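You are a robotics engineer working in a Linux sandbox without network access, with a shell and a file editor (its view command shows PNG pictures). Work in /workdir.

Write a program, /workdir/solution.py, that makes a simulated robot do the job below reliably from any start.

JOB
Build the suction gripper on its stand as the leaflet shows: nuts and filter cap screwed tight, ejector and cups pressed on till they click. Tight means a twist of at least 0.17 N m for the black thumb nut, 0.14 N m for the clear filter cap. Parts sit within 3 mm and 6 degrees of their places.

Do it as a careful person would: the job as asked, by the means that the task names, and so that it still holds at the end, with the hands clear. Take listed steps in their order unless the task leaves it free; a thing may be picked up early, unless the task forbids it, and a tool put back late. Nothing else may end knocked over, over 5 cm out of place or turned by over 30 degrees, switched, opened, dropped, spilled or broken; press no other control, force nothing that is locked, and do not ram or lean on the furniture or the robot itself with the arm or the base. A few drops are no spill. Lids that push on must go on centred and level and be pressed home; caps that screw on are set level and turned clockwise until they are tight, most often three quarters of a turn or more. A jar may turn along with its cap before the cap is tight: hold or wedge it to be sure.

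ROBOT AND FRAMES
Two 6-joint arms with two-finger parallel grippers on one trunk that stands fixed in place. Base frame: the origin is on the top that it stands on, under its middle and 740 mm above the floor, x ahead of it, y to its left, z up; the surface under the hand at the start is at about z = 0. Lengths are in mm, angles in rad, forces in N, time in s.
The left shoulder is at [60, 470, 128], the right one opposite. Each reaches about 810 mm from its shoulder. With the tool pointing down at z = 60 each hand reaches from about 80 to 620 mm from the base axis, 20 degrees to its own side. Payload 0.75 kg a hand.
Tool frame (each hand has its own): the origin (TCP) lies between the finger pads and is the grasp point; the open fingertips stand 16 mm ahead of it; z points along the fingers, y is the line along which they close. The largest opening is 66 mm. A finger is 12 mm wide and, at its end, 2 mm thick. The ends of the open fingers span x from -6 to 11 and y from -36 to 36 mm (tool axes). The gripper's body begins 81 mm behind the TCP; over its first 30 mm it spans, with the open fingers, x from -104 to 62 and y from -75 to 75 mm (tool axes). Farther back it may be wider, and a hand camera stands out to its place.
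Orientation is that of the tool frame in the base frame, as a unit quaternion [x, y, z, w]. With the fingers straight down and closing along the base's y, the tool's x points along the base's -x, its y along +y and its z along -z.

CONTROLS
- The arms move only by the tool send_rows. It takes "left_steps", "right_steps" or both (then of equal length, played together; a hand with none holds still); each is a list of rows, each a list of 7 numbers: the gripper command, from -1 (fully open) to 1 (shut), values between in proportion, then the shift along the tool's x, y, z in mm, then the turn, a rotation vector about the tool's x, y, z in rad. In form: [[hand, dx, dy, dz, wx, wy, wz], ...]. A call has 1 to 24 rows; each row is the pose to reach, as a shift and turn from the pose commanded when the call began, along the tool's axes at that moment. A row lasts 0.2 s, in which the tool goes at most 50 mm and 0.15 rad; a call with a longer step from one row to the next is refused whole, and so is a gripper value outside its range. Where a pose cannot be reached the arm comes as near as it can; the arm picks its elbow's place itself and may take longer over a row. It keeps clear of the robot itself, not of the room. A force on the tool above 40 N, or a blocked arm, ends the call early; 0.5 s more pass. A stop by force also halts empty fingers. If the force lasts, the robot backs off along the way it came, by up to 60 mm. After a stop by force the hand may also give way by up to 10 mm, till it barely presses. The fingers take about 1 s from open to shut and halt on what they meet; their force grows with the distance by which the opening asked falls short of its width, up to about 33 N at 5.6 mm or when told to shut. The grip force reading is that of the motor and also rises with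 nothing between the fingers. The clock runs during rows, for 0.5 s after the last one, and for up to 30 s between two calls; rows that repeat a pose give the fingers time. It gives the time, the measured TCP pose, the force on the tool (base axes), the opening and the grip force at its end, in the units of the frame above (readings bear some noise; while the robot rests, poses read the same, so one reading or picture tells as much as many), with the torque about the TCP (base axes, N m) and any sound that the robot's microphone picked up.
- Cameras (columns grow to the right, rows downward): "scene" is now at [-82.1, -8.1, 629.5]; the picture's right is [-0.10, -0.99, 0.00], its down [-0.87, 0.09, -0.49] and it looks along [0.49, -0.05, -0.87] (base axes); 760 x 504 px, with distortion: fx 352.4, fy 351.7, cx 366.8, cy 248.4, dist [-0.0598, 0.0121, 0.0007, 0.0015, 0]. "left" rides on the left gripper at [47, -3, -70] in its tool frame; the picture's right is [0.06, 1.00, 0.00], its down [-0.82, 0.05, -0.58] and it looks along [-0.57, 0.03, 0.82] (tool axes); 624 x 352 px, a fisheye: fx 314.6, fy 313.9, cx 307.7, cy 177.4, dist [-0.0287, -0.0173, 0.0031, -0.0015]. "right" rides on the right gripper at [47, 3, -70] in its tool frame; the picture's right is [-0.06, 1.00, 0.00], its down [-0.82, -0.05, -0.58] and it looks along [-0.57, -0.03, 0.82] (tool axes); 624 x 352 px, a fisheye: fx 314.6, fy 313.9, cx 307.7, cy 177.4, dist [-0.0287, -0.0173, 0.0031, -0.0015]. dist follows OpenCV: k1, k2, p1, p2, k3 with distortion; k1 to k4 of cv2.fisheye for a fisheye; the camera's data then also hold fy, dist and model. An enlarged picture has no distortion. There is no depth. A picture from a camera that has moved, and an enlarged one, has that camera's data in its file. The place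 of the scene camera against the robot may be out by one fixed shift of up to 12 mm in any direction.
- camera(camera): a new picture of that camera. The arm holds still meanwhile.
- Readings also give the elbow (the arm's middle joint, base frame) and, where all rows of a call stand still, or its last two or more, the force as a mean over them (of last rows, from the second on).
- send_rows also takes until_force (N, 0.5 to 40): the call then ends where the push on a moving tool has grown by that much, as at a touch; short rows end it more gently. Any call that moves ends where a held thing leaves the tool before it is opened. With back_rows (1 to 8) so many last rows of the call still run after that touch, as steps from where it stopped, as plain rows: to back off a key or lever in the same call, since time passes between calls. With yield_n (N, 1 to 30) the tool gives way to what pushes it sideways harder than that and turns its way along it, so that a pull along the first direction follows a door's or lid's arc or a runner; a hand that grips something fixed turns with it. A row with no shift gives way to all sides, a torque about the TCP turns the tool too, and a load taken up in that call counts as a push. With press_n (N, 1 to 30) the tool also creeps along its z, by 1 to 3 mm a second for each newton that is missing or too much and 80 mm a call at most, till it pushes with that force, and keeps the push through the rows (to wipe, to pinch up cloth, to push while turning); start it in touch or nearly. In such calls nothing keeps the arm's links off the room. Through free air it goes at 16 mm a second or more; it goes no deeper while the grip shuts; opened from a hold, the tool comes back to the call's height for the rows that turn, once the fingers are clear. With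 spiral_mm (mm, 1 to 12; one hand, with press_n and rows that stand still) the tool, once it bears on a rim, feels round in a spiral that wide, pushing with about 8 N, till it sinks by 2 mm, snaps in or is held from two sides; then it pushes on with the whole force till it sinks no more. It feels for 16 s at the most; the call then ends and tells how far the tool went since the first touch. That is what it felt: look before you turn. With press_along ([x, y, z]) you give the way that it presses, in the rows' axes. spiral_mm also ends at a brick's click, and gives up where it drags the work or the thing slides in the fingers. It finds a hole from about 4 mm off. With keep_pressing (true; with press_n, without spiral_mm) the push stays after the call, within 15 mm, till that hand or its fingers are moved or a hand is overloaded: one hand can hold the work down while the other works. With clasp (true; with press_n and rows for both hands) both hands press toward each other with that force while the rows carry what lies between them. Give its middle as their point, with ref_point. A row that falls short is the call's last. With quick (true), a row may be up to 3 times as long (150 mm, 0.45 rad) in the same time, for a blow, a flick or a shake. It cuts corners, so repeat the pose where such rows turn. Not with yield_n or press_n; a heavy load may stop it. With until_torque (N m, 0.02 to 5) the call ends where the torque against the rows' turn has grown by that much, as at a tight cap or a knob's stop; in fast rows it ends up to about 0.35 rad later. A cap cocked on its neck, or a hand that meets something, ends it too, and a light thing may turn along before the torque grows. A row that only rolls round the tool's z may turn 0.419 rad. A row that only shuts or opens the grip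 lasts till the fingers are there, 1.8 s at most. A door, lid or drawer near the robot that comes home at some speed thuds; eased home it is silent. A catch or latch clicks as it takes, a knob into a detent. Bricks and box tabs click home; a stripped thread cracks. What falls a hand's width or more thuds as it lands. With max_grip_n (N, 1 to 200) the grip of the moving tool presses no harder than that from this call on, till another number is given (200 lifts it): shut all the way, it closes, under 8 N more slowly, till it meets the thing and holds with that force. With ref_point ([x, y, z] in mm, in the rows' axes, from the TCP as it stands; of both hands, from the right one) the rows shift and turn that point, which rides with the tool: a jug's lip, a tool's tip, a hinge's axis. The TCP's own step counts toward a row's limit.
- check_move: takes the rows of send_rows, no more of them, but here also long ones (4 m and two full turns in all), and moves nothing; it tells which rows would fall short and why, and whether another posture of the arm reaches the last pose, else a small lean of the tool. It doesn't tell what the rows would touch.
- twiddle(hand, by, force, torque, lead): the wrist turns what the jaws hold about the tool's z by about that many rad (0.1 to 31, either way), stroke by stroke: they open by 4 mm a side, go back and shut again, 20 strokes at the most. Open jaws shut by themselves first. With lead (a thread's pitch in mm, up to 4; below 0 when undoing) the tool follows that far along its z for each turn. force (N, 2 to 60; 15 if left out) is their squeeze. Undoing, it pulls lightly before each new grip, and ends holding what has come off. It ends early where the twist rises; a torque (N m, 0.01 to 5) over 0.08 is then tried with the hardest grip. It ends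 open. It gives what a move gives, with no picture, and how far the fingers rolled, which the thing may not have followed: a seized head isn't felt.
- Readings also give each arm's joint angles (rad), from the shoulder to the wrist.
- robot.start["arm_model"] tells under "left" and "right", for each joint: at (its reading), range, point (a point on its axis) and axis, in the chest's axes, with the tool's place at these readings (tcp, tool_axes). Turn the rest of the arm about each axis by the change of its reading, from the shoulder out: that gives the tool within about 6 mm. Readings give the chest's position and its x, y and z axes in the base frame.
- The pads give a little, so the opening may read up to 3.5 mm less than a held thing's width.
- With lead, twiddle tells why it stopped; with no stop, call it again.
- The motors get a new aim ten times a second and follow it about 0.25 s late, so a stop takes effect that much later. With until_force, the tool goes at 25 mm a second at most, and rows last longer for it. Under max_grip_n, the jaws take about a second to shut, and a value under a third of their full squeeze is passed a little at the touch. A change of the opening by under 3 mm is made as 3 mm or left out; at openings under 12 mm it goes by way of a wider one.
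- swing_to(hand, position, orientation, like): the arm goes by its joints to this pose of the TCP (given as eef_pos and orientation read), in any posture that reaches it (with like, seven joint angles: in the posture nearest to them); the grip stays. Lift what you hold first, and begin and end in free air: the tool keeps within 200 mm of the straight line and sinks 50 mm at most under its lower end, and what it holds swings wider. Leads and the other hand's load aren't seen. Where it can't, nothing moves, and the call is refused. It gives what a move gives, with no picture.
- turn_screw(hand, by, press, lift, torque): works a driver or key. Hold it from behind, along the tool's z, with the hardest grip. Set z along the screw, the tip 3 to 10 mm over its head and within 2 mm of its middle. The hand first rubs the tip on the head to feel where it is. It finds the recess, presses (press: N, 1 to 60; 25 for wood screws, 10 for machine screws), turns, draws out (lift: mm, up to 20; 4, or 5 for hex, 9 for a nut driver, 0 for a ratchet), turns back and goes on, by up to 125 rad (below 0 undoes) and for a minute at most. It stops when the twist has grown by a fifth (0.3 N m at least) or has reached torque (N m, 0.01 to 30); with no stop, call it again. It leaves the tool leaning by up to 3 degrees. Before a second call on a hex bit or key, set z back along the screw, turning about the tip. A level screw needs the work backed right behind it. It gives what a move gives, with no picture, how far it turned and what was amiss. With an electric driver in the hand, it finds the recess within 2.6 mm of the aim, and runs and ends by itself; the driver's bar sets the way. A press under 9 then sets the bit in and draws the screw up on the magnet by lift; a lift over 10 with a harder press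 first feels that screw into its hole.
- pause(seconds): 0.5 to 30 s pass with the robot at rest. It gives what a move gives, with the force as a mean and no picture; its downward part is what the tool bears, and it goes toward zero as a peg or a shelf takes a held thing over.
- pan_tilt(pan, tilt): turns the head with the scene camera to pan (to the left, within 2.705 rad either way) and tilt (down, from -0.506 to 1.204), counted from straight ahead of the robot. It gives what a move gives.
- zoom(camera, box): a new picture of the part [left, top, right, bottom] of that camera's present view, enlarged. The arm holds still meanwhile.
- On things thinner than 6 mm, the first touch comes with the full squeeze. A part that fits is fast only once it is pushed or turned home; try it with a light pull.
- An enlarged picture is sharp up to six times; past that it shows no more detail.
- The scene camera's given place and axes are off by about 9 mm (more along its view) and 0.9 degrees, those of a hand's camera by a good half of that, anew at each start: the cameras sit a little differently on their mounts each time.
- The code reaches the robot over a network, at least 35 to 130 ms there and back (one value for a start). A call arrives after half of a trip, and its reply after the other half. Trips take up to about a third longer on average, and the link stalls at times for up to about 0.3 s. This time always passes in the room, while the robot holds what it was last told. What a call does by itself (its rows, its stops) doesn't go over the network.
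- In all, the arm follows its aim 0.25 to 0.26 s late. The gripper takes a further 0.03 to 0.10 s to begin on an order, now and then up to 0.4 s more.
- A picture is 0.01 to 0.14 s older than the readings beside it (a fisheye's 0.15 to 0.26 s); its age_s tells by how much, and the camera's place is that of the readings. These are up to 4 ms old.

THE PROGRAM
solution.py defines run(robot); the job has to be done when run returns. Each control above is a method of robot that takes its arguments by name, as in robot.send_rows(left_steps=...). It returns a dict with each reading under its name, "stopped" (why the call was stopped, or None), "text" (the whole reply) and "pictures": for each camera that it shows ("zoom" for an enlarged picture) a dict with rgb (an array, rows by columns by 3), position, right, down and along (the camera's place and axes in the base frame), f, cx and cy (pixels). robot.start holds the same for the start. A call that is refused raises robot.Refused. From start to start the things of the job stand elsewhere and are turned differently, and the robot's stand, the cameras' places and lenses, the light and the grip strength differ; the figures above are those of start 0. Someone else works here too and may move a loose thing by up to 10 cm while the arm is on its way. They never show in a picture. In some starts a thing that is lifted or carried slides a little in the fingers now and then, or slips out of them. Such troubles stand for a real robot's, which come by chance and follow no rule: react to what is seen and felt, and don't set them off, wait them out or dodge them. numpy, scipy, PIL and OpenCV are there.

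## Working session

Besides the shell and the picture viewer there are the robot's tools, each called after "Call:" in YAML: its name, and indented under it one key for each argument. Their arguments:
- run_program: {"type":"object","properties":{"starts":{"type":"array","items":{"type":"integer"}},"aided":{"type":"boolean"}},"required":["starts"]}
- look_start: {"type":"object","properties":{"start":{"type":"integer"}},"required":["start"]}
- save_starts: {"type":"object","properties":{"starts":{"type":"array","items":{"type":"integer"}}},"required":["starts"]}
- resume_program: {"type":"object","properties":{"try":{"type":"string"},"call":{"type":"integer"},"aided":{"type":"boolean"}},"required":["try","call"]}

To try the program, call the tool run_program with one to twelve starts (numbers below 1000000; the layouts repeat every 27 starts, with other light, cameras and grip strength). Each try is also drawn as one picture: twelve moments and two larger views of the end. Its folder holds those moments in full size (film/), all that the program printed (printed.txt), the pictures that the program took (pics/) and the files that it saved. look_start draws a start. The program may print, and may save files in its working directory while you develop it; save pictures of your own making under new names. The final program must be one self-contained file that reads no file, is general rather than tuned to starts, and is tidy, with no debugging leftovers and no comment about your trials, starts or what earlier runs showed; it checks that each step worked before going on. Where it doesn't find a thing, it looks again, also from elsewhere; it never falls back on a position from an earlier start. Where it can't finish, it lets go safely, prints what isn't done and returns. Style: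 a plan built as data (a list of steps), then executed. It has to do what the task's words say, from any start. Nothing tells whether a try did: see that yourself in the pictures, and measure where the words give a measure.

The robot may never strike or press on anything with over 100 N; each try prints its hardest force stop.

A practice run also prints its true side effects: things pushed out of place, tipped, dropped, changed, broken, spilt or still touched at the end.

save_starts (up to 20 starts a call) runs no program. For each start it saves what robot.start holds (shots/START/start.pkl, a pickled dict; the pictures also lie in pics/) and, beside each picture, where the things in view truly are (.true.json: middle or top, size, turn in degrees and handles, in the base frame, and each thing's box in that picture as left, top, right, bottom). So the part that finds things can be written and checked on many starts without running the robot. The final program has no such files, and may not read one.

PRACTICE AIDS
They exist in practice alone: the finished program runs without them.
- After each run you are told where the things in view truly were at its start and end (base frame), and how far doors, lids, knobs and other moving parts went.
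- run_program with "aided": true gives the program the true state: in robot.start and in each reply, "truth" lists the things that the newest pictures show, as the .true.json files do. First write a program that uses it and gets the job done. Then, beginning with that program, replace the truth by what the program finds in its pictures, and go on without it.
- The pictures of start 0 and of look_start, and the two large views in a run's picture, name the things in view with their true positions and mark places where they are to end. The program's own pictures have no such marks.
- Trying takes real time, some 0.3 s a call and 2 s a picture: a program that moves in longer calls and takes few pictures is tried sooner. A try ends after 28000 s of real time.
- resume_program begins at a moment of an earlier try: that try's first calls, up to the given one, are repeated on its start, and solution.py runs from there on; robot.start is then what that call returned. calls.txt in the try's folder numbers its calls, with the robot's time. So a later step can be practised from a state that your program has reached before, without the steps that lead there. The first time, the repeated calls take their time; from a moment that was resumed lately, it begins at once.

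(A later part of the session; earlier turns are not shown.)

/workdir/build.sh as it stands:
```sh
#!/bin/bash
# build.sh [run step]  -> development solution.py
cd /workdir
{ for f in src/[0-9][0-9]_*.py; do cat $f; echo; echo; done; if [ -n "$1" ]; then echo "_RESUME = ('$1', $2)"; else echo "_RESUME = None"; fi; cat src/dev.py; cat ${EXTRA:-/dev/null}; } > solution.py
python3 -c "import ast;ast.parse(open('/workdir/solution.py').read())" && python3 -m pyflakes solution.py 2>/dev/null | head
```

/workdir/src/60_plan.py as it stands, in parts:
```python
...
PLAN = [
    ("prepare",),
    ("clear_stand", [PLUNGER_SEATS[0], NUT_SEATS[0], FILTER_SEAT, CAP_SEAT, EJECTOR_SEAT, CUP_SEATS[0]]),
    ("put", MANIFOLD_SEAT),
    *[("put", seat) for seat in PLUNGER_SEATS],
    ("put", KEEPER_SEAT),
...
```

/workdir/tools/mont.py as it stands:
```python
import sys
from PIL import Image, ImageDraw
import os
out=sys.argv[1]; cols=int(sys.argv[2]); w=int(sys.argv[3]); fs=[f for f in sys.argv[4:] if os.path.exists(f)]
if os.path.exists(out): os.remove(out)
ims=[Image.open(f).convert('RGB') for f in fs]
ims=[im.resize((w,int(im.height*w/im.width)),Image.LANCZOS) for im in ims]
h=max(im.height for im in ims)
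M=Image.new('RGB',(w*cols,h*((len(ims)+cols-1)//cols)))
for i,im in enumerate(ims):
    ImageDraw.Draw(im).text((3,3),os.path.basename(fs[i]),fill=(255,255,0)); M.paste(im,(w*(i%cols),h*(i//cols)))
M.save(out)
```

```bash
cd /workdir && cat tools/lg.sh; tools/lg.sh 025_start5 0 9999 "localise|refind|settle|STOPPED|torque grew" | cut -c1-200
```

```text
#!/bin/bash
# lg.sh run from to [pattern to drop]
awk -v a=$2 -v b=$3 '{n=substr($1,2)+0; if(n>=a&&n<=b)print}' /workdir/runs/$1/log.txt | grep -v -E "${4:-   settle}" | sed -E 's/ c[0-9]+\]/]/; s/\[ +/[/g; s/  +/ /g; s/-0\. /0 /g; s/ 0\. / 0 /g' | cut -c1-${W:-170}
[395 0s] resumed left [-0.9 -0.7 -2.7 0.2 0.5 0 ]
[395 0s] resumed right [0.6 -0.1 -0.2 0 0.1 0 ]
[395 0s] STEP 10 tighten Seat(part='nut', place=(-104.0, 0.0, 31), depth=15, enough=12, clicks=False)
[396 677s] move right cost 1.80 [380. -400. 250.] [-1.4 -1.3 8. 2.3 -0.8 -0.1]
[397 681s] move left cost 2.01 [297. 84. 133.] [6.1 0.3 1.9 -0.1 -0.9 -0.2]
[398 681s] off [7.7 -0.2 46.9 0.2 -0.8 -0.1]
[407 698s] stroke 0 2.48 [0.]
[409 699s] height 5.83
[411 703s] off [-1.4 0.4 -1.6 0.5 0.3 -1.6]
[413 709s] stroke 1 2.48 [0.]
[415 710s] height 4.76
[417 714s] off [-2.6 1. -2.1 0.7 0.4 -1.1]
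[419 721s] stroke 2 2.48 [0.]
[421 722s] height 4.01
[423 725s] off [-2.5 0.3 -2.2 0.6 0.2 -0.4]
[425 732s] stroke 3 2.49 [0.]
[427 733s] height 3.71
[429 737s] off [-2.1 1.1 -2.8 0.8 0.3 -0.6]
[431 744s] stroke 4 2.48 [0.]
[433 745s] height 2.68
[435 749s] off [-2.4 0.4 -1.9 0.9 0.4 -0.8]
[437 755s] stroke 5 2.48 [0.]
[439 756s] height 1.70
[441 760s] off [-1.9 0.5 -1. 0.8 0.4 -0.2]
[443 766s] stroke 6 2.49 [0.]
[445 768s] height 1.63
[447 771s] off [-2.6 0.8 -1. 1. 0.5 -1.4]
[453 783s] stroke 7 0.80 [0. 20. 24. 23. 29.]
[455 784s] height 0.99
[456 787s] STEP 11 tighten Seat(part='nut', place=(18.0, 0.0, 31), depth=15, enough=12, clicks=False)
[457 792s] move left cost 0.84 [380. 430. 250.] [-3.8 3.6 1.3 -1.1 -0.5 0.4]
[459 800s] move right cost 2.19 [296. -38. 130.] [-0.8 -0.6 5.5 0.3 -1.2 0.1]
[460 800s] off [-0.5 -0.7 49.6 0.1 -1.6 0.2]
[471 823s] stroke 0 2.49 [0.]
[473 824s] height 6.33
[475 828s] off [0 -2.8 -5.4 -0.9 0.4 -3. ]
[483 844s] stroke 1 2.49 [0.]
[485 846s] height 4.98
[487 849s] off [-0.2 -2.6 -2.7 -0.6 0.3 -2.2]
[489 856s] stroke 2 2.49 [0.]
[491 858s] height 4.26
[493 861s] off [0.1 -2.7 -2.5 -1. 0.3 -3.3]
[495 868s] stroke 3 2.49 [0.]
[497 869s] height 3.35
[499 873s] off [0.5 -1.6 -3.1 -0.8 0.4 -2.4]
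[501 880s] stroke 4 2.49 [0.]
[503 881s] height 2.74
[505 885s] off [0.6 -2.7 -3. -1.2 0.4 -2.8]
[516 909s] stroke 5 2.49 [0.]
[518 911s] height 2.38
[520 915s] off [1.1 -2.9 -3.9 -0.6 0.4 -1.1]
[529 933s] stroke 6 2.49 [0.]
[531 935s] height 0.84
[533 938s] off [0.8 -2.3 -3.3 -0.7 0.2 -2.7]
[545 960s] stroke 7 0.66 [0. 22. 25. 26.]
[547 961s] height 1.82
[548 964s] STEP 12 put Seat(part='filter', place=(101.0, 0.0, 28), depth=12, enough=3.0, clicks=False)
[548 964s] plan right 0.70 [444. -489. 11.] final w 14 tilts [0, 0]
[549 969s] move right cost 1.23 [446. -488. 76.] [2.2 5.2 0.6 1.4 -0.4 0.1]
[557 981s] at grip [0.9 -1.5 0.6 0 0.4 0.2]
[559 982s] shut 12.70 33.40 [0.8 -1.5 0.5 0 0.5 0.2]
[562 984s] measure filter [0.59, 0.62] [0.9 0.4 -0.4 -0.1 -0.2 0 ] [1.9 1. -3.4 -1.9 2.8 0 ] 12.70
[563 990s] move right cost 2.25 [297. -123. 120.] [-0.1 -0.8 -0.9 -0.1 -0.4 0.2]
[564 990s] measure filter [0.58, 0.44] [0.7 -1.2 -1.4 0.1 0.1 0 ] [0 1.5 -1.6 -41.6 -24.5 -0.3] 12.70
[564 990s] line up [0.4 -0.4 40.5 0.1 -0.4 0 ]
[567 995s] measure filter [0.54, 0.48] [0.3 -0.9 0 -0.5 0.3 0 ] [-7.5 14.6 11.7 25. 14.9 0 ] 12.70
[567 995s] line up [-1. 0.6 23.2 -0.7 0.2 0 ]
[571 1002s] measure filter [0.55, 0.4] [0.5 -1. -0.6 -0.1 0.1 0 ] [-6.2 12.2 7.9 25.4 11.3 0.2] 12.70
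[571 1002s] line up [-0.7 0.6 15.3 0.6 -0.3 0 ]
[572 1005s] push 12.00 [-0.8, -1.7, 7.4]
[573 1006s] push 0.21 [-1.2, -2.0, 7.1]
[573 1006s] sunk [0.7 -0.1 3.1 0.5 -0.3 -0.1] [-1.2, -2.0, 7.1]
[574 1006s] measure filter [0.55, 0.43] [0.4 -1.3 -1.1 -0.5 0.6 0 ] [-2.8 8.9 2.2 23. 7.1 0.3] 12.70
[574 1006s] seen [0.4 -0.6 2.5 0.1 0.1 0 ]
[577 1011s] seated [0.2 0.1 2.7 1.2 0.8 0 ]
[577 1011s] STEP 13 put Seat(part='cap', place=(101.0, 0.0, 20), depth=30, enough=8, clicks=False)
[577 1011s] plan right 1.08 [204. -435. 18.] final w 30.60 tilts [23, 22]
[578 1016s] move right cost 1.80 [208. -432. 82.] [0.4 1.2 -0.2 0.3 -0.6 1.2]
[582 1021s] at grip [0.3 -0.5 -0.1 0 -0.3 0.1]
[584 1022s] shut 31.20 32.90 [0.2 -1. -0.3 -0.1 -0.2 -0.1]
[587 1024s] measure cap [0.67, 0.67] [-1.3 -0.6 1.6 -0.3 0.3 0 ] [-1.6 -0.8 1.7 -0.6 0.7 0 ] 31.20
[588 1029s] move right cost 0.93 [293. -116. 133.] [-4.5 1.3 -0.9 -0.2 -0.3 1. ]
[589 1029s] measure cap [0.74, 0.74] [0.4 -0.9 1.8 0.5 0.1 0 ] [0.8 -1.4 1.9 -0.2 -0.4 0 ] 31.20
[589 1029s] line up [-4.9 2.8 59.3 0.3 0.3 0 ]
[591 1032s] measure cap [0.72, 0.76] [1. -2.1 1.9 -1.5 -0.8 0 ] [0.6 -1.2 1.7 0 -0.2 0 ] 31.20
[591 1032s] line up [-0.1 -1.1 40.5 -1.9 -0.7 0 ]
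[593 1034s] measure cap [0.78, 0.78] [0.5 -1.1 1.7 0.1 -0.1 0 ] [0.6 -1.3 1.7 -0.2 -0.2 0 ] 31.20
[593 1034s] line up [0.3 1.1 33.8 1.7 0.8 0 ]
[596 1040s] measure cap [0.75, 0.78] [1.1 -1.9 1.8 -1.5 -0.7 0 ] [0.8 -1.3 1.6 -0.5 -0.2 0 ] 30.70
[596 1040s] line up [0.4 0.2 33.1 -1.8 -0.8 0 ]
[597 1043s] push 24.50 [0.0, 0.8, 4.1]
[598 1045s] push 0.00 [-1.5, 1.1, 6.8]
[598 1045s] sunk [1. -0.6 8.6 -1.8 -0.8 -0.5] [-1.5, 1.1, 6.8]
[599 1045s] measure cap [0.81, 0.81] [1. -1.7 0.3 0.5 0.2 0 ] [1.1 -1.9 0.4 0.2 0 0. ] 30.40
[599 1045s] seen [0.1 -0.4 6.5 0.2 0 0 ]
[602 1050s] seated [0.1 -0.7 8.1 -0.5 -0.1 0 ]
[602 1050s] STEP 14 tighten Seat(part='cap', place=(101.0, 0.0, 20), depth=30, enough=8, clicks=False)
[603 1054s] move right cost 1.35 [296. -121. 132.] [-2.2 1.8 -2.5 0 -0.4 0.4]
[604 1054s] off [-3.3 2.2 43.3 0 -0.8 0.8]
[614 1076s] stroke 0 2.49 [0.]
[616 1077s] height 3.86
[618 1080s] off [0.6 -1. 1.4 -0.8 0.4 -0.7]
[620 1088s] stroke 1 2.48 [0.]
[622 1089s] height 2.85
[624 1092s] off [0.5 -2. 1.7 -1. 0.3 -2.5]
[626 1099s] stroke 2 2.48 [0.]
[628 1100s] height 2.65
[630 1104s] off [0.6 -2.5 1.3 -1.1 0.3 -2.5]
[637 1117s] stroke 3 1.42 [0. 15. 18. 18. 24. 25.]
[639 1118s] height 1.48
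[640 1120s] STEP 15 put Seat(part='ejector', place=(59, 0, 12), depth=8, enough=6, clicks=True)
[640 1120s] plan right 0.40 [451. -397. 28.] final w 40 tilts [0, 0]
[641 1124s] move right cost 1.05 [454. -397. 87.] [2.4 6. 2.5 0.9 -0.4 0.5]
[647 1134s] at grip [1.6 -1.7 0.7 -0.1 -0.3 -0.2]
[649 1136s] shut 38.70 32.90 [1.3 -1.8 0.5 -0.1 -0.1 -0.2]
[652 1138s] measure ejector [0.71, 0.71] [1.7 0 1.6 0.3 -0.5 -0.4] [1.7 0 1.7 0.3 -0.6 -0.4] 38.70
[653 1144s] move right cost 2.01 [296. -83. 109.] [-1.2 1.7 2.1 0.3 -0.3 0.5]
[654 1144s] measure ejector [0.65, 0.65] [0.2 -1.6 1.2 -0.1 -0.3 -0.4] [0.2 -1.6 1.2 -0.1 -0.4 -0.5] 38.70
[654 1144s] line up [-0.9 2.2 39.7 0.6 -0.4 0.9]
[657 1149s] measure ejector [0.69, 0.69] [0.1 -1.6 1.5 -0.5 -0.3 -0.4] [0.2 -1.6 1.5 -0.5 -0.3 -0.4] 38.70
[657 1149s] line up [-0.3 -0.3 19.3 -0.5 -0.4 0.3]
[659 1152s] measure ejector [0.7, 0.7] [0.2 -1.7 1.6 -0.6 -0.3 -0.4] [0.2 -1.7 1.6 -0.6 -0.3 -0.5] 38.70
[659 1152s] line up [0. 1.2 11.3 0.1 0.2 -0.4]
[662 1157s] measure ejector [0.7, 0.7] [0.1 -1.6 1.5 -0.4 -0.3 -0.4] [0.2 -1.6 1.6 -0.5 -0.3 -0.4] 38.70
[662 1157s] line up [0. -0.8 11.3 0.1 -0.2 -0.1]
[663 1160s] push 3.49 [-1.4, -0.4, 8.2]
[664 1161s] push 0.00 [-0.4, 0.4, 5.8]
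[664 1161s] sunk [0.6 -0.6 7.8 0.2 -0.1 -0.1] [-0.4, 0.4, 5.8]
[665 1161s] measure ejector [0.7, 0.7] [0.1 -1.5 1.5 -0.1 -0.3 -0.5] [0.2 -1.5 1.5 -0.1 -0.3 -0.5] 38.70
[665 1161s] seen [0.5 -0.1 7.7 0.6 -0.4 -0.2]
[667 1164s] measure ejector [0.67, 0.68] [0.1 -1.4 1.3 0.1 -0.2 -0.4] [0.1 -1.4 1.3 0.1 -0.3 -0.5] 38.70
[667 1164s] line up [1.8 -1.4 18.2 0.4 -0.2 0.1]
[671 1171s] measure ejector [0.7, 0.7] [0.2 -1.6 1.6 -0.2 -0.3 -0.4] [0.2 -1.5 1.6 -0.2 -0.3 -0.5] 38.70
[671 1171s] line up [0.2 1.4 14.5 0.2 -0.5 0 ]
[673 1174s] measure ejector [0.71, 0.71] [0.2 -1.5 1.6 -0.2 -0.3 -0.4] [0.2 -1.5 1.6 -0.2 -0.3 -0.4] 38.70
[673 1174s] line up [0.5 -0.1 12.2 0.1 0 0.1]
[674 1177s] push 3.82 [-1.0, -1.5, 4.7]
[675 1179s] push 0.01 [-3.0, -1.4, 7.3]
[675 1179s] sunk [0.6 -0.3 8.4 0.1 0.1 0.1] [-3.0, -1.4, 7.3]
[676 1179s] measure ejector [0.7, 0.7] [0.2 -1.5 1.6 -0.2 -0.3 -0.5] [0.2 -1.5 1.6 -0.2 -0.3 -0.5] 38.70
[676 1179s] seen [0.6 0.2 7.9 0.1 -0.1 -0.1]
[678 1181s] measure ejector [0.68, 0.68] [0.1 -1.4 1.4 0 -0.3 -0.3] [0.1 -1.4 1.4 0 -0.3 -0.4] 38.70
[678 1181s] line up [0.6 -0.1 16.9 -0.1 0.2 0.1]
[682 1189s] measure ejector [0.7, 0.7] [0.2 -1.5 1.5 -0.2 -0.3 -0.4] [0.2 -1.5 1.6 -0.2 -0.3 -0.4] 38.70
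[682 1189s] line up [0.1 1.9 14.3 0.2 -0.2 0.2]
[684 1192s] measure ejector [0.7, 0.7] [0.2 -1.5 1.6 -0.2 -0.3 -0.3] [0.2 -1.5 1.6 -0.2 -0.3 -0.4] 38.70
[684 1192s] line up [-0.3 -0.6 11.9 -0.3 -0.1 -0.1]
[685 1194s] push 4.60 [-1.0, 1.8, 3.4]
[686 1196s] push 0.31 [-2.0, -0.4, 5.9]
[686 1196s] sunk [0.1 -1. 7. 0.1 0 -0.1] [-2.0, -0.4, 5.9]
[687 1196s] measure ejector [0.69, 0.69] [0.1 -0.5 1.5 2.7 -0.2 -0.3] [0.1 -0.5 1.5 2.7 -0.2 -0.3] 38.70
[687 1196s] seen [0.2 -0.4 7. 3. -0.2 -0.1]
[689 1199s] measure ejector [0.68, 0.68] [0. -0.3 1.5 3. -0.1 -0.5] [0. -0.3 1.5 3. -0.1 -0.6] 38.70
[689 1199s] line up [0.5 -2. 16.8 3. -0.2 -0.2]
[693 1206s] measure ejector [0.67, 0.68] [0.1 -0.5 1.4 2.6 -0.2 -0.3] [0.1 -0.5 1.5 2.7 -0.2 -0.3] 38.70
[693 1206s] line up [-0.1 0.8 14.1 0.1 -0.5 0.1]
[694 1209s] push 5.55 [-0.6, -1.0, 2.3]
[695 1210s] push -0.00 [-1.6, -1.7, 7.6]
[695 1210s] sunk [0.3 0.9 8.6 0.1 -0.3 0.2] [-1.6, -1.7, 7.6]
[696 1210s] measure ejector [0.68, 0.68] [0.1 -0.5 1.5 2.7 -0.1 -0.2] [0.1 -0.5 1.5 2.7 -0.1 -0.2] 38.70
[696 1210s] seen [-0.2 1.3 8.6 0.1 -0.4 0.2]
[698 1213s] measure ejector [0.67, 0.67] [0. -0.2 1.6 2.9 -0.1 -0.4] [0. -0.2 1.6 3. -0.1 -0.5] 38.70
[698 1213s] line up [-1. 1.7 18.3 0.2 -0.2 0.2]
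[702 1221s] measure ejector [0.68, 0.68] [0.1 -0.4 1.4 2.8 -0.1 -0.2] [0.1 -0.4 1.5 2.8 -0.1 -0.2] 38.70
[702 1221s] line up [0.1 0.6 14.3 0.1 -0.4 0.3]
[703 1223s] push 5.94 [-0.2, 1.3, 7.5]
[704 1225s] push 0.00 [0.5, 1.8, 4.5]
[704 1225s] sunk [2.1 1. 8.4 0.3 -0.4 0.4] [0.5, 1.8, 4.5]
[705 1225s] measure ejector [0.69, 0.69] [0.1 -0.5 1.5 2.7 -0.1 -0.2] [0.1 -0.4 1.5 2.7 -0.1 -0.3] 38.70
[705 1225s] seen [1.9 0.9 8.4 0.3 -0.6 0.2]
[707 1228s] measure ejector [0.66, 0.66] [0. -0.2 1.7 2.9 -0.1 -0.4] [0. -0.2 1.6 2.9 -0.1 -0.5] 38.70
[707 1228s] line up [2.7 0 19.5 0.1 -0.3 0.1]
[711 1235s] measure ejector [0.68, 0.68] [0.1 -0.4 1.6 2.7 -0.2 -0.2] [0.1 -0.4 1.7 2.7 -0.2 -0.3] 38.70
[711 1235s] line up [-0.7 1.4 13.9 0.3 -0.5 0 ]
[715 1243s] measure ejector [0.68, 0.68] [0.1 -0.4 1.6 2.7 -0.1 -0.2] [0.1 -0.4 1.6 2.7 -0.1 -0.3] 38.70
[715 1243s] line up [-1.2 -1.2 9.8 -0.3 0.2 0.1]
[718 1250s] push 5.57 [-1.2, -1.7, 7.6]
[719 1252s] push 0.09 [-1.6, 0.4, 6.2]
[719 1252s] sunk [0.1 0 6.4 0.4 -0.2 0 ] [-1.6, 0.4, 6.2]
[720 1252s] measure ejector [0.68, 0.68] [0. -0.5 1.5 2.7 -0.1 -0.2] [0. -0.4 1.5 2.7 -0.1 -0.3] 38.70
[720 1252s] seen [-0.1 -0.2 6.4 0.4 -0.3 0 ]
[721 1255s] TROUBLE the ejector doesn't go into its seat
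[723 1262s] move right cost 1.44 [163. 0 71.] [-2.6 -2. -7.4 -0.3 -0.3 -0.2]
[724 1262s] measure ejector [0.58, 0.58] [0.2 0.1 2. 0.2 2.7 -0.2] [0.2 0.1 2. 0.2 2.8 -0.2] 38.70
[730 1276s] move right cost 1.05 [380. -400. 250.] [-1.3 2.2 0.5 -0.2 0.4 0.3]
[739 1276s] survey [('wide tray', 0.98, [259.0, -310.0, 9.0]), ('long tray', 0.89, [386.0, -297.0, 7.0]), ('leaflet', 0.59, [579.0, 55.0, 133.0]), ('ejector', 0.6, [161.0
[739 1276s] plan right 0.40 [161. 1. 29.] final w 40 tilts [1, 0]
[740 1282s] move right cost 1.02 [164. 1. 88.] [-3.2 -2. -5.7 -0.7 0 0.2]
[744 1288s] at grip [1.6 -1. -1.4 -0.4 -0.1 0.4]
[746 1289s] shut 39.00 32.90 [1.5 -0.8 -1.9 -0.5 0.1 0.3]
[749 1292s] measure ejector [0.63, 0.63] [-0.2 0.3 0.5 0.8 0 -0.5] [-0.2 0.3 0.6 0.9 -0.1 -0.5] 39.00
[750 1297s] move right cost 1.44 [296. -84. 107.] [-3. -0.9 -5.1 -0.8 0.1 0.1]
[751 1297s] measure ejector [0.69, 0.69] [0.3 0.3 0.3 0 -0.8 -0.6] [0.3 0.3 0.3 0 -0.9 -0.7] 39.00
[751 1297s] line up [-3.5 -0.1 33. -0.7 0.1 0.5]
[753 1300s] measure ejector [0.71, 0.71] [0.3 0.2 0.3 0 -0.8 -0.4] [0.3 0.2 0.3 -0.1 -0.9 -0.5] 39.00
[753 1300s] line up [0.2 -0.2 19.2 0.1 -0.2 0.1]
[755 1303s] measure ejector [0.72, 0.72] [0.3 0.2 0.4 0 -0.8 -0.5] [0.4 0.2 0.5 -0.1 -0.9 -0.5] 39.00
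[755 1303s] line up [-0.1 -0.3 11.4 -0.1 0.1 0.1]
[756 1306s] push 3.07 [-1.9, -0.8, 6.5]
[757 1307s] push 0.00 [-0.9, 0.1, 6.1]
[757 1307s] sunk [0.4 -0.2 8.3 -0.1 0.2 0.2] [-0.9, 0.1, 6.1]
[758 1307s] measure ejector [0.71, 0.71] [0.3 0.2 0.4 0 -0.8 -0.5] [0.3 0.2 0.4 0 -0.8 -0.6] 39.00
[758 1307s] seen [0.6 0 7.8 0 0 0.1]
[760 1310s] measure ejector [0.69, 0.69] [0.3 0.3 0.3 0 -0.9 -0.5] [0.3 0.3 0.3 -0.1 -0.9 -0.5] 39.00
[760 1310s] line up [0. -0.6 19.5 -0.4 0.4 0.2]
[764 1317s] measure ejector [0.71, 0.71] [0.3 0.2 0.4 0 -0.8 -0.4] [0.3 0.2 0.4 0 -0.8 -0.5] 39.00
[764 1317s] line up [-0.5 1.5 14.6 0.2 -0.3 0.1]
[767 1323s] measure ejector [0.72, 0.72] [0.3 0.2 0.4 -0.2 -0.8 -0.5] [0.4 0.2 0.4 -0.2 -0.9 -0.5] 39.00
[767 1323s] line up [0.2 -0.4 11. -0.2 -0.1 -0.2]
[768 1325s] push 3.59 [-2.1, -0.7, 7.0]
[769 1327s] push -0.01 [-1.4, -0.4, 7.1]
[769 1327s] sunk [0.7 -0.3 7.4 0 -0.1 -0.3] [-1.4, -0.4, 7.1]
[770 1327s] measure ejector [0.71, 0.71] [0.3 0.2 0.4 0 -0.8 -0.5] [0.3 0.2 0.4 -0.1 -0.8 -0.6] 39.00
[770 1327s] seen [0.6 0 7.8 0 -0.2 -0.3]
[772 1330s] measure ejector [0.69, 0.69] [0.3 0.3 0.5 -0.1 -0.8 -0.3] [0.3 0.3 0.5 -0.1 -0.9 -0.4] 39.00
[772 1330s] line up [1.3 1.7 18.6 -0.4 0.1 -0.2]
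[776 1337s] measure ejector [0.71, 0.71] [0.3 0.2 0.3 0 -0.7 -0.4] [0.3 0.2 0.4 -0.1 -0.8 -0.4] 39.00
[776 1337s] line up [0.2 1.6 13.6 0.1 -0.3 0.1]
[778 1340s] measure ejector [0.71, 0.72] [0.3 0.2 0.3 0 -0.7 -0.4] [0.3 0.2 0.3 -0.1 -0.8 -0.4] 39.00
[778 1340s] line up [-0.4 -0.3 12.3 0.1 0.3 -0.1]
[779 1343s] push 6.07 [-1.4, -1.0, 8.4]
[780 1344s] push 0.00 [-1.1, -0.4, 6.1]
[780 1344s] sunk [0.6 -0.7 6.3 0.5 0.2 0 ] [-1.1, -0.4, 6.1]
[781 1344s] measure ejector [0.7, 0.7] [0.3 1.2 0.6 2.6 -0.6 -0.4] [0.3 1.2 0.6 2.7 -0.6 -0.5] 39.00
[781 1344s] seen [0.2 0.1 6.6 3. 0.1 -0.1]
[783 1347s] measure ejector [0.68, 0.68] [0.2 1.3 0.6 2.6 -0.6 -0.4] [0.2 1.3 0.5 2.7 -0.6 -0.5] 39.00
[783 1347s] line up [0.2 -1.8 19.6 2.8 0.1 0 ]
[787 1355s] measure ejector [0.69, 0.69] [0.2 1.2 0.5 2.6 -0.6 -0.4] [0.2 1.2 0.5 2.6 -0.6 -0.4] 39.00
[787 1355s] line up [-1.2 1.3 14.3 0.2 0 -0.1]
[789 1358s] measure ejector [0.69, 0.7] [0.2 1.2 0.5 2.6 -0.5 -0.4] [0.2 1.2 0.5 2.6 -0.6 -0.4] 39.00
[789 1358s] line up [0. 0.3 11.8 0.3 -0.2 -0.1]
[790 1360s] push 1.92 [-1.7, -1.7, 5.9]
[791 1362s] push 0.00 [-1.1, -1.4, 7.3]
[791 1362s] sunk [1.3 1.2 9.9 0.3 0.1 -0.2] [-1.1, -1.4, 7.3]
[792 1362s] measure ejector [0.7, 0.7] [0.2 1.1 0.4 2.6 -0.6 -0.4] [0.2 1.2 0.5 2.6 -0.6 -0.4] 39.00
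[792 1362s] seen [0.2 -0.1 7.5 -0.3 0.1 -0.1]
[794 1365s] measure ejector [0.68, 0.67] [0.2 1.3 0.5 2.6 -0.6 -0.5] [0.2 1.3 0.4 2.7 -0.6 -0.5] 39.00
[794 1365s] line up [-0.4 0.4 18.4 0 -0.2 -0.2]
[798 1372s] measure ejector [0.69, 0.69] [0.2 1.2 0.5 2.6 -0.5 -0.4] [0.2 1.2 0.5 2.6 -0.5 -0.4] 39.00
[798 1372s] line up [-0.8 1.3 14.6 0.1 -0.6 0.4]
[802 1380s] measure ejector [0.7, 0.7] [0.2 1.2 0.5 2.6 -0.5 -0.3] [0.2 1.2 0.5 2.7 -0.5 -0.4] 39.00
[802 1380s] line up [1.1 -0.5 10.8 0 0.2 -0.2]
[804 1385s] push 4.74 [-1.9, 1.1, 5.0]
[805 1387s] push 0.11 [-2.9, -1.2, 6.3]
[805 1387s] sunk [1.2 0.3 8.4 0.2 0.1 0 ] [-2.9, -1.2, 6.3]
[806 1387s] measure ejector [0.7, 0.7] [0.2 1.2 0.5 2.6 -0.5 -0.3] [0.2 1.2 0.5 2.6 -0.5 -0.4] 39.00
[806 1387s] seen [0.8 0.2 7.9 0.1 0 0.2]
[808 1389s] measure ejector [0.68, 0.67] [0.1 1.3 0.5 2.6 -0.5 -0.5] [0.2 1.3 0.4 2.7 -0.5 -0.5] 39.00
[808 1389s] line up [2.4 -0.8 17.2 -0.2 -0.1 0 ]
[812 1397s] measure ejector [0.69, 0.69] [0.2 1.1 0.4 2.6 -0.5 -0.3] [0.2 1.2 0.4 2.6 -0.5 -0.4] 39.00
[812 1397s] line up [-0.5 1.1 14.3 0.2 -0.4 0 ]
[816 1404s] measure ejector [0.7, 0.7] [0.2 1.2 0.5 2.6 -0.5 -0.3] [0.2 1.2 0.5 2.6 -0.5 -0.3] 38.70
[816 1404s] line up [-0.4 -0.1 11.1 0.1 -0.1 0.1]
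[817 1407s] push 3.90 [-0.8, -1.6, 8.3]
[818 1409s] push 0.10 [-2.2, -1.7, 5.6]
[818 1409s] sunk [-0.1 0.3 7.1 0.3 -0.3 0.2] [-2.2, -1.7, 5.6]
[819 1409s] measure ejector [0.7, 0.7] [0.2 1.2 0.6 2.6 -0.4 -0.4] [0.2 1.2 0.6 2.6 -0.4 -0.4] 38.70
[819 1409s] seen [0 -0.2 6.6 -0.1 -0.5 0.2]
[820 1412s] TROUBLE the ejector doesn't go into its seat
[822 1418s] move right cost 1.30 [164. 0 70.] [-1.7 -1.6 -3. -0.5 -0.3 0 ]
[823 1418s] measure ejector [0.6, 0.6] [-1.4 0.2 0.8 0.6 2.6 -0.3] [-1.4 0.2 0.8 0.6 2.7 -0.3] 38.70
[829 1432s] move right cost 1.14 [380. -400. 250.] [-3.4 -0.7 -0.5 0.3 -0.1 -0.3]
[838 1432s] survey [('wide tray', 0.98, [259.0, -310.0, 9.0]), ('long tray', 0.89, [386.0, -297.0, 7.0]), ('leaflet', 0.59, [579.0, 55.0, 133.0]), ('ejector', 0.6, [161.0
[838 1432s] plan right 0.40 [161. 1. 29.] final w 40 tilts [1, 0]
[839 1438s] move right cost 1.02 [164. 1. 88.] [-2. -1. -2.8 0 -0.3 -0.2]
[843 1444s] at grip [0.2 0.3 1.1 -0.4 -0.1 0.3]
[845 1445s] shut 39.00 33.10 [0.2 -1.6 -0.8 -0.7 0.1 0.3]
[848 1448s] measure ejector [0.61, 0.61] [0 0.2 1. 0.5 -0.2 -0.3] [0 0.2 1. 0.5 -0.2 -0.3] 39.00
[849 1453s] move right cost 1.47 [296. -83. 108.] [-2.3 -1.4 -1.6 -0.6 -0.1 0.1]
[850 1453s] measure ejector [0.67, 0.67] [0.2 0.1 0.5 0.2 -0.5 -0.3] [0.2 0.1 0.5 0.2 -0.5 -0.3] 39.00
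[850 1453s] line up [-2.7 -1. 35.8 -0.2 -0.1 0.5]
[854 1461s] measure ejector [0.7, 0.7] [0.2 0 0.7 -0.1 -0.4 -0.3] [0.2 0 0.7 -0.1 -0.4 -0.3] 38.70
[854 1461s] line up [-1.6 0.7 19. -0.2 -0.1 -0.2]
[858 1468s] measure ejector [0.71, 0.71] [0.2 -0.1 0.8 -0.2 -0.4 -0.4] [0.2 -0.1 0.8 -0.2 -0.4 -0.4] 38.70
[858 1468s] line up [-0.4 -0.3 10.8 -0.5 0 -0.2]
[859 1471s] push 4.04 [-2.5, -1.4, 8.3]
[860 1473s] push 0.10 [-1.9, -1.5, 6.7]
[860 1473s] sunk [0.5 -0.4 6.7 -0.1 -0.1 -0.3] [-1.9, -1.5, 6.7]
[861 1473s] measure ejector [0.7, 0.7] [0.2 0 0.7 -0.1 -0.3 -0.4] [0.2 0 0.7 -0.1 -0.4 -0.5] 38.70
[861 1473s] seen [0.2 -0.1 6.7 -0.1 -0.2 -0.4]
[863 1475s] measure ejector [0.67, 0.67] [0.1 0.1 0.6 0.1 -0.4 -0.3] [0.2 0.1 0.6 0.1 -0.4 -0.4] 38.70
[863 1475s] line up [0.4 -0.1 19.3 -0.2 -0.3 0 ]
[867 1483s] measure ejector [0.71, 0.71] [0.2 0 0.8 -0.2 -0.4 -0.4] [0.2 0 0.8 -0.2 -0.4 -0.4] 38.70
[867 1483s] line up [-0.5 0.7 13.8 -0.2 -0.3 -0.1]
[868 1485s] push 6.74 [-1.3, -2.0, 8.5]
[869 1487s] push 0.10 [-1.3, -1.0, 5.7]
[869 1487s] sunk [0.7 0.5 6.9 0 -0.2 -0.1] [-1.3, -1.0, 5.7]
[870 1487s] measure ejector [0.7, 0.7] [0.1 -0.2 0.6 -0.4 -0.3 -0.4] [0.2 -0.2 0.7 -0.4 -0.3 -0.4] 38.70
[870 1487s] seen [0.2 0 6.6 -0.3 -0.3 -0.1]
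[872 1490s] measure ejector [0.68, 0.68] [0.2 0 0.7 -0.4 -0.4 -0.2] [0.2 0 0.7 -0.4 -0.4 -0.2] 38.70
[872 1490s] line up [0.3 1.6 19.4 -0.4 -0.1 0.2]
[876 1497s] measure ejector [0.71, 0.71] [0.1 -0.2 0.6 -0.5 -0.3 -0.3] [0.2 -0.2 0.7 -0.5 -0.3 -0.3] 38.70
[876 1497s] line up [0.5 1.8 14.8 0 -0.3 0.2]
[878 1500s] measure ejector [0.71, 0.71] [0.2 -0.2 0.7 -0.5 -0.3 -0.2] [0.2 -0.2 0.7 -0.5 -0.4 -0.3] 38.70
[878 1500s] line up [-0.9 0.1 11. 0.1 0 -0.4]
[879 1503s] push 4.11 [-1.5, -0.6, 8.9]
[880 1504s] push 0.00 [-1.7, 0.2, 6.2]
[880 1504s] sunk [0.2 -0.9 6.9 0.5 -0.1 -0.3] [-1.7, 0.2, 6.2]
[881 1504s] measure ejector [0.7, 0.7] [0.1 0.3 0.7 0.8 -0.3 -0.5] [0.1 0.3 0.7 0.8 -0.3 -0.5] 38.70
[881 1504s] seen [-0.1 0 6.5 1.7 -0.2 -0.5]
[883 1507s] measure ejector [0.67, 0.67] [0.1 0.4 0.6 0.9 -0.3 -0.5] [0.1 0.4 0.6 1. -0.3 -0.5] 38.70
[883 1507s] line up [-0.2 -2.6 18.4 1.3 0.1 -0.4]
[887 1514s] measure ejector [0.7, 0.7] [0.2 0.3 0.8 0.7 -0.3 -0.3] [0.2 0.3 0.8 0.8 -0.3 -0.3] 38.70
[887 1514s] line up [0.3 1.1 13.6 0 -0.4 0.3]
[891 1523s] measure ejector [0.7, 0.7] [0.1 0.3 0.7 0.7 -0.2 -0.3] [0.1 0.3 0.7 0.8 -0.3 -0.4] 38.70
[891 1523s] line up [-0.2 -0.1 10.8 0 -0.1 0 ]
[892 1525s] push 2.40 [-1.5, -0.7, 7.9]
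[893 1527s] push 0.00 [-1.1, -0.5, 6.8]
[893 1527s] sunk [0.7 0.9 8.4 0 0 0.1] [-1.1, -0.5, 6.8]
[894 1527s] measure ejector [0.7, 0.7] [0.2 0.2 0.8 0.5 -0.3 -0.3] [0.2 0.2 0.8 0.5 -0.3 -0.4] 38.70
[894 1527s] seen [0.7 0.3 7.9 -0.4 -0.2 0 ]
[896 1530s] measure ejector [0.67, 0.67] [0.1 0.3 0.6 0.7 -0.3 -0.5] [0.1 0.3 0.6 0.7 -0.3 -0.5] 38.70
[896 1530s] line up [-0.8 0.2 19.1 -0.1 -0.3 0 ]
[900 1537s] measure ejector [0.7, 0.7] [0.1 0.1 0.7 0.4 -0.2 -0.3] [0.1 0.2 0.7 0.5 -0.2 -0.4] 38.70
[900 1537s] line up [0.3 1.4 15.6 0.1 -0.3 -0.1]
[902 1540s] measure ejector [0.7, 0.7] [0.1 0.1 0.8 0.4 -0.2 -0.4] [0.1 0.1 0.8 0.4 -0.2 -0.4] 38.70
[902 1540s] line up [-0.8 -0.4 10.6 -0.3 0.1 0.2]
[903 1542s] push 2.25 [-1.5, -1.3, 6.4]
[904 1544s] push 0.00 [-1.8, -0.2, 7.4]
[904 1544s] sunk [1.1 -0.3 8.4 -0.1 0.3 0.1] [-1.8, -0.2, 7.4]
[905 1544s] measure ejector [0.71, 0.71] [0.1 0.2 0.8 0.4 -0.2 -0.4] [0.1 0.2 0.8 0.4 -0.2 -0.4] 38.70
[905 1544s] seen [0.9 0 8.2 -0.1 0.1 0.2]
[907 1547s] measure ejector [0.68, 0.68] [0.1 0.3 0.6 0.7 -0.3 -0.4] [0.1 0.3 0.6 0.7 -0.3 -0.4] 38.70
[907 1547s] line up [3.1 0.1 20.4 0.1 -0.2 0.1]
[911 1554s] measure ejector [0.68, 0.68] [0.1 0.2 0.8 0.4 -0.2 -0.4] [0.1 0.2 0.8 0.5 -0.1 -0.5] 38.70
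[911 1554s] line up [-1.7 0.8 14. -0.1 -0.1 0 ]
[914 1560s] measure ejector [0.7, 0.7] [0.1 0.2 0.8 0.4 -0.2 -0.4] [0.1 0.2 0.8 0.4 -0.2 -0.4] 38.70
[914 1560s] line up [-0.3 -0.1 11.7 0 0.3 -0.1]
[915 1562s] push 4.45 [-0.5, -1.3, 9.3]
[916 1564s] push 0.00 [-1.5, 0.3, 4.7]
[916 1564s] sunk [0. 0.1 7.3 0.3 0.2 -0.1] [-1.5, 0.3, 4.7]
[917 1564s] measure ejector [0.7, 0.7] [0.1 0.2 0.7 0.5 -0.2 -0.4] [0.1 0.2 0.7 0.5 -0.2 -0.5] 38.70
[917 1564s] seen [-0.1 0.1 6.4 0.3 0.1 -0.2]
[918 1567s] TROUBLE the ejector doesn't go into its seat
```

```bash
cd /workdir && sed -i 's/(59, 0, 12), 8, 6, True)/(59, 0, 12), 8, 10, True)/; s/(x, y, 54), 9, 7, True)/(x, y, 54), 9, 10, True)/' src/60_plan.py && cat > exp/t4.py <<'EOF'
PLAN[10:15] = []
EOF
EXTRA=exp/t4.py ./build.sh 020_start5 10
```

```text
(no output)
```

Call:
resume_program:
  try: "020_start5"
  call: 395

```text
start 5: the program ran to its end; ended at 862 s after 127 calls; force stops 0; side effects: gr manifold is still touched; picture: runs/026_start5/film.png
truly, at the start (base frame, mm): blue manifold middle [216.0, 270.0, 23.0], turned 48.0 degrees; keeper plate middle [400.0, 215.0, 16.0], turned -104.0 degrees; white filter middle [446.0, -490.0, 11.0], turned -97.0 degrees; brass plunger middle [358.0, -32.0, 28.0], turned 131.0 degrees; brass plunger middle [556.0, -266.0, 28.0], turned -21.0 degrees; brass plunger middle [310.0, -539.0, 28.0], turned 97.0 degrees; brass plunger middle [119.0, 12.0, 28.0], turned 123.0 degrees; black thumb nut middle [358.0, -100.0, 8.0], turned 97.0 degrees; black thumb nut middle [265.0, -38.0, 20.0], turned 93.0 degrees; clear filter cap middle [205.0, -436.0, 18.0], turned 4.0 degrees; vacuum ejector middle [452.0, -397.0, 28.0], turned -6.0 degrees; red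 suction cup middle [147.0, -270.0, 10.0], turned 26.0 degrees; red suction cup middle [318.0, -436.0, 10.0], turned 108.0 degrees; red suction cup middle [369.0, -248.0, 24.0], turned 85.0 degrees; red suction cup middle [405.0, -138.0, 10.0], turned 91.0 degrees; plunger holder middle [260.0, -310.0, 9.0], turned -90.0 degrees
truly, at the end (base frame, mm): blue manifold middle [260.0, -25.0, 42.0], turned -25.0 degrees; keeper plate middle [218.0, -15.0, 36.0], turned 155.0 degrees; white filter middle [446.0, -490.0, 11.0], turned -97.0 degrees; brass plunger middle [194.0, -11.0, 15.0], turned 139.0 degrees; brass plunger middle [235.0, -31.0, 53.0], turned -84.0 degrees; brass plunger middle [239.0, -32.0, 21.0], turned -16.0 degrees; brass plunger middle [190.0, -10.0, 47.0], turned 140.0 degrees; black thumb nut middle [268.0, -52.0, 43.0], turned -25.0 degrees; black thumb nut middle [158.0, -1.0, 29.0], turned 152.0 degrees; clear filter cap middle [205.0, -436.0, 18.0], turned 4.0 degrees; vacuum ejector middle [306.0, -66.0, 49.0], turned -25.0 degrees; red suction cup middle [147.0, -270.0, 10.0], turned 26.0 degrees; red suction cup middle [318.0, -436.0, 10.0], turned 108.0 degrees; red suction cup middle [340.0, -395.0, 10.0], turned 104.0 degrees; red suction cup middle [143.0, -64.0, 10.0], turned 138.0 degrees; fittings holder middle [387.0, -298.0, 7.0], turned -91.0 degrees
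put: the cup slipped out of the fingers
put: the cup isn't seen in the fingers
put: the cup isn't where it was
```

```bash
cd /workdir && tools/lg.sh 026_start5 0 9999 "localise|refind|settle|STOPPED|measure|line up|move " | cut -c1-170 | head -120
```

```text
[395 0s] resumed left [-0.9 -0.7 -2.7 0.2 0.5 0 ]
[395 0s] resumed right [0.6 -0.1 -0.2 0 0.1 0 ]
[395 0s] STEP 10 put Seat(part='ejector', place=(59, 0, 12), depth=8, enough=10, clicks=True)
[395 0s] plan right 0.40 [451. -397. 28.] final w 40 tilts [0, 0]
[400 682s] at grip [-0.3 -0.2 0.1 0.2 0 0.1]
[402 683s] shut 39.00 33.20 [-0.5 -0.3 -0.4 0.1 0.2 0.2]
[413 702s] push 5.11 [-1.5, -1.4, 7.3]
[414 703s] push 0.01 [-0.7, -2.3, 6.7]
[414 703s] sunk [-0.2 -0.1 7.2 0 0 0 ] [-0.7, -2.3, 6.7]
[415 703s] seen [0.2 0.2 6.3 0.1 -0.2 -0.2]
[417 706s] pressed 10 0.11 [-2.6, -2.6, 10.8] [0.2 0.1 6.2 0.1 -0.2 -0.2]
[418 709s] TEXT send_rows heard: snap
[419 709s] pressed 15 4.70 [-3.1, -3.8, 12.3] [0.2 0.2 1.5 0.1 -0.1 -0.1]
[421 712s] pressed 20 0.71 [-4.3, -6.3, 19.9] [0.2 0.2 0.9 -0.3 -0.1 -0.2]
[423 714s] pressed 25 0.46 [-4.6, -7.7, 24.6] [0.2 0.3 0.8 -0.3 0.3 -0.2]
[425 717s] pressed 30 0.13 [-6.8, -10.7, 30.8] [0.2 0.3 0.8 -0.3 0.5 -0.2]
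[428 722s] seated [0.2 0.1 0.9 -0.2 0.4 -0.1]
[428 722s] STEP 11 put Seat(part='cup', place=(-68.0, -16.0, 54), depth=9, enough=10, clicks=True)
[428 722s] plan right 2.63 [368. -247. 24.] final w 21 tilts [43, 45]
[433 732s] at grip [1.8 0.3 1. 0.1 -0.1 0 ]
[435 734s] shut 16.60 7.00 [1.3 -0.5 0.4 0.3 0.2 -0.1]
[451 761s] push 4.38 [-1.2, 0.1, 6.1]
[452 762s] push 0.10 [-0.5, 0.1, 6.5]
[452 762s] sunk [2.9 1.2 7.7 0.5 -0.9 0 ] [-0.5, 0.1, 6.5]
[453 762s] seen [2.1 1.5 7. 0.4 -2.4 0 ]
[455 765s] pressed 10 1.47 [-1.5, 1.0, 10.3] [-0.3 2.9 5.7 1. -2.1 0 ]
[457 768s] pressed 15 6.21 [-0.6, -1.0, 12.3] [8.5 1.9 4.3 0.8 -5.9 0 ]
[458 770s] TROUBLE the cup slipped out of the fingers
[469 777s] survey [('wide tray', 0.98, [259.0, -310.0, 9.0]), ('long tray', 0.89, [386.0, -297.0, 7.0]), ('leaflet', 0.59, [579.0, 55.0, 133.0]), ('cup', 0.71, [147.0, -2
[469 777s] plan right 3.13 [405. -137. 10.] final w 21 tilts [43, 45]
[470 784s] TEXT send_rows heard: thud
[474 788s] at grip [0.4 -1.3 0.8 -0.3 0.1 -0.2]
[476 791s] shut 16.40 7.90 [-1. -2.1 -1.5 -0.3 0.4 -0.4]
[492 818s] push 24.67 [0.1, -0.3, 1.5]
[492 818s] sunk [-0.6 -0.6 -9.3 0.6 0 0.1] [0.1, -0.3, 1.5]
[493 818s] seen [-1. -0.3 -9.5 0.5 0 0 ]
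[495 821s] pressed 10 34.00 [-0.2, 0.7, 1.3] [-1.6 -0.1 -47.3 1.4 1. 0 ]
[497 824s] TROUBLE the cup isn't seen in the fingers
[516 847s] survey [('wide tray', 0.98, [259.0, -310.0, 9.0]), ('long tray', 0.89, [386.0, -297.0, 7.0]), ('leaflet', 0.59, [579.0, 55.0, 133.0]), ('cup', 0.71, [147.0, -2
[516 847s] plan left 3.23 [143. -63. 10.] final w 21 tilts [43, 45]
[522 862s] TROUBLE the cup isn't where it was
```

```bash
cd /workdir && tools/lg.sh 026_start5 428 475 "settle|refind" | cut -c1-190; ls runs/026_start5/dbg | tr '\n' ' '; python3 tools/mont.py /tmp/a.png 4 480 runs/026_start5/dbg/04{34,36,38,50,53,55,57,69,71}*.jpg
```

```text
[428 722s] localise 0.85 ['manifo', 'stand', 'wide t', 'long t', 'keeper'] [0.5 -0.5 0.3 0 0 -0.1]
[428 722s] seated [0.2 0.1 0.9 -0.2 0.4 -0.1]
[428 722s] STEP 11 put Seat(part='cup', place=(-68.0, -16.0, 54), depth=9, enough=10, clicks=True)
[428 722s] plan right 2.63 [368. -247. 24.] final w 21 tilts [43, 45]
[429 727s] move right cost 1.65 [368. -258. 83.] [-1.8 0.3 -3.9 -0.4 0 0.2]
[430 727s] localise 0.91 ['manifo', 'stand', 'wide t', 'long t', 'keeper'] [-0.7 -1. 0.2 0 -0.2 0.1]
[433 732s] at grip [1.8 0.3 1. 0.1 -0.1 0 ]
[435 734s] shut 16.60 7.00 [1.3 -0.5 0.4 0.3 0.2 -0.1]
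[438 736s] measure cup [0.48, 0.47] [1.3 -0.4 0.9 0.4 0 -0.3] [-1.7 -0.2 0.7 0.3 0 1.2] 16.10
[440 743s] move right cost 1.65 [278. 46. 146.] [-3.8 1. -11.2 -1. 0.2 0.2]
[441 743s] localise 0.72 ['manifo', 'stand', 'long t', 'keeper'] [0.8 0.6 2.8 0.2 0 -0.5]
[441 743s] measure cup [0.47, 0.46] [0.2 -1.1 0.2 -1.6 0.1 0 ] [-0.4 0.9 0.4 1. -0.2 0 ] 16.10
[441 743s] line up [-2.5 -1.3 29.9 -2.8 0 0 ]
[444 748s] localise 0.69 ['manifo', 'stand', 'keeper'] [-0.9 -0.6 -1.5 -0.3 0.2 0.1]
[444 748s] measure cup [0.69, 0.69] [-0.2 -0.2 0.3 -0.6 -0.4 0 ] [-0.2 -0.2 0.3 -0.6 -0.4 0 ] 19.80
[444 748s] line up [-1.7 0.3 19.8 0.9 -0.5 0 ]
[446 751s] localise 0.74 ['manifo', 'stand', 'keeper'] [1.3 0.3 -0.2 0 -0.2 -0.1]
[446 751s] measure cup [0.68, 0.68] [-0.1 -0.2 0.3 -0.5 -0.3 0 ] [-0.1 -0.2 0.3 -0.5 -0.3 0 ] 19.80
[446 751s] line up [0.7 0.9 10.7 0 0.1 0 ]
[450 758s] localise 0.73 ['manifo', 'stand', 'keeper'] [0.1 0.1 0 0 0 -0.1]
[450 758s] measure cup [0.68, 0.68] [-0.1 -0.2 0.2 -0.5 -0.2 0 ] [-0.1 -0.2 0.3 -0.5 -0.2 0 ] 19.80
[450 758s] line up [-0.5 0.1 12.1 -0.1 -0.1 0 ]
[451 761s] push 4.38 [-1.2, 0.1, 6.1]
[452 762s] push 0.10 [-0.5, 0.1, 6.5]
[452 762s] sunk [2.9 1.2 7.7 0.5 -0.9 0 ] [-0.5, 0.1, 6.5]
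[453 762s] localise 0.71 ['manifo', 'stand', 'keeper'] [-0.7 0 -0.9 -0.1 -0.6 -0.4]
[453 762s] measure cup [0.68, 0.68] [0.1 -0.2 0.3 -0.5 -1.1 0 ] [0.1 -0.2 0.3 -0.5 -1.1 0 ] 19.80
[453 762s] seen [2.1 1.5 7. 0.4 -2.4 0 ]
[455 765s] localise 0.74 ['manifo', 'stand', 'keeper'] [-3.3 0.3 -1. 0 -0.7 0.3]
[455 765s] measure cup [0.66, 0.67] [-0.4 -0.1 0.4 -0.4 0.3 0 ] [-0.4 -0.1 0.4 -0.4 0.3 0 ] 19.80
[455 765s] pressed 10 1.47 [-1.5, 1.0, 10.3] [-0.3 2.9 5.7 1. -2.1 0 ]
[457 768s] localise 0.69 ['manifo', 'stand', 'keeper'] [3.3 -0.1 0.6 0.2 0.7 -0.1]
[457 768s] measure cup [0.42, 0.46] [1.1 -0.4 5.2 -1.1 -3.7 -0.2] [3.9 -0.4 4.8 -0.6 -6.2 -0.2] 19.80
[457 768s] pressed 15 6.21 [-0.6, -1.0, 12.3] [8.5 1.9 4.3 0.8 -5.9 0 ]
[458 770s] STOPPED send_rows stopped in row 7 (right hand): the held thing left the tool; the commanded pose is now the measured one
[458 770s] TEXT send_rows stopped in row 7 (right hand): the held thing left the tool; the commanded pose is now the measured one
[458 770s] TROUBLE the cup slipped out of the fingers
[460 777s] move right cost 43.23 [380. -400. 250.] [1.3 -0.6 8.6 1.7 -0.9 0.1]
[469 777s] survey [('wide tray', 0.98, [259.0, -310.0, 9.0]), ('long tray', 0.89, [386.0, -297.0, 7.0]), ('leaflet', 0.59, [579.0, 55.0, 133.0]), ('cup', 0.71, [147.0, -2
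[469 777s] plan right 3.13 [405. -137. 10.] final w 21 tilts [43, 45]
[470 784s] TEXT send_rows heard: thud
[470 784s] move right cost 1.59 [406. -147. 76.] [0.5 0.1 9.2 0.5 -0.9 0.6]
[471 784s] localise 0.51 ['manifo', 'stand', 'long t', 'keeper'] [0.4 -2. -0.5 -0.2 -0.3 -0.1]
[474 788s] at grip [0.4 -1.3 0.8 -0.3 0.1 -0.2]
0397_ejector.jpg 0399_ejector.jpg 0401_open.jpg 0403_shut.jpg 0405_held.jpg 0407_held.jpg 0409_held.jpg 0412_held.jpg 0415_held.jpg 0417_held.jpg 0419_held.jpg 0421_held.jpg 0423_held.jpg 0425_held.jpg 0428_ejector.jpg 0430_cup.jpg 0432_cup.jpg 0434_open.jpg 0436_shut.jpg 0438_held.jpg 0441_held.jpg 0444_held.jpg 0446_held.jpg 0450_held.jpg 0453_held.jpg 0455_held.jpg 0457_held.jpg 0469_survey.jpg 0471_cup.jpg 0473_cup.jpg 0475_open.jpg 0477_shut.jpg 0479_held.jpg 0482_held.jpg 0486_held.jpg 0489_held.jpg 0491_held.jpg 0493_held.jpg 0495_held.jpg 0497_held.jpg 0500_held.jpg 0505_cup.jpg 0516_survey.jpg 0518_cup.jpg 0522_cup.jpg 
```

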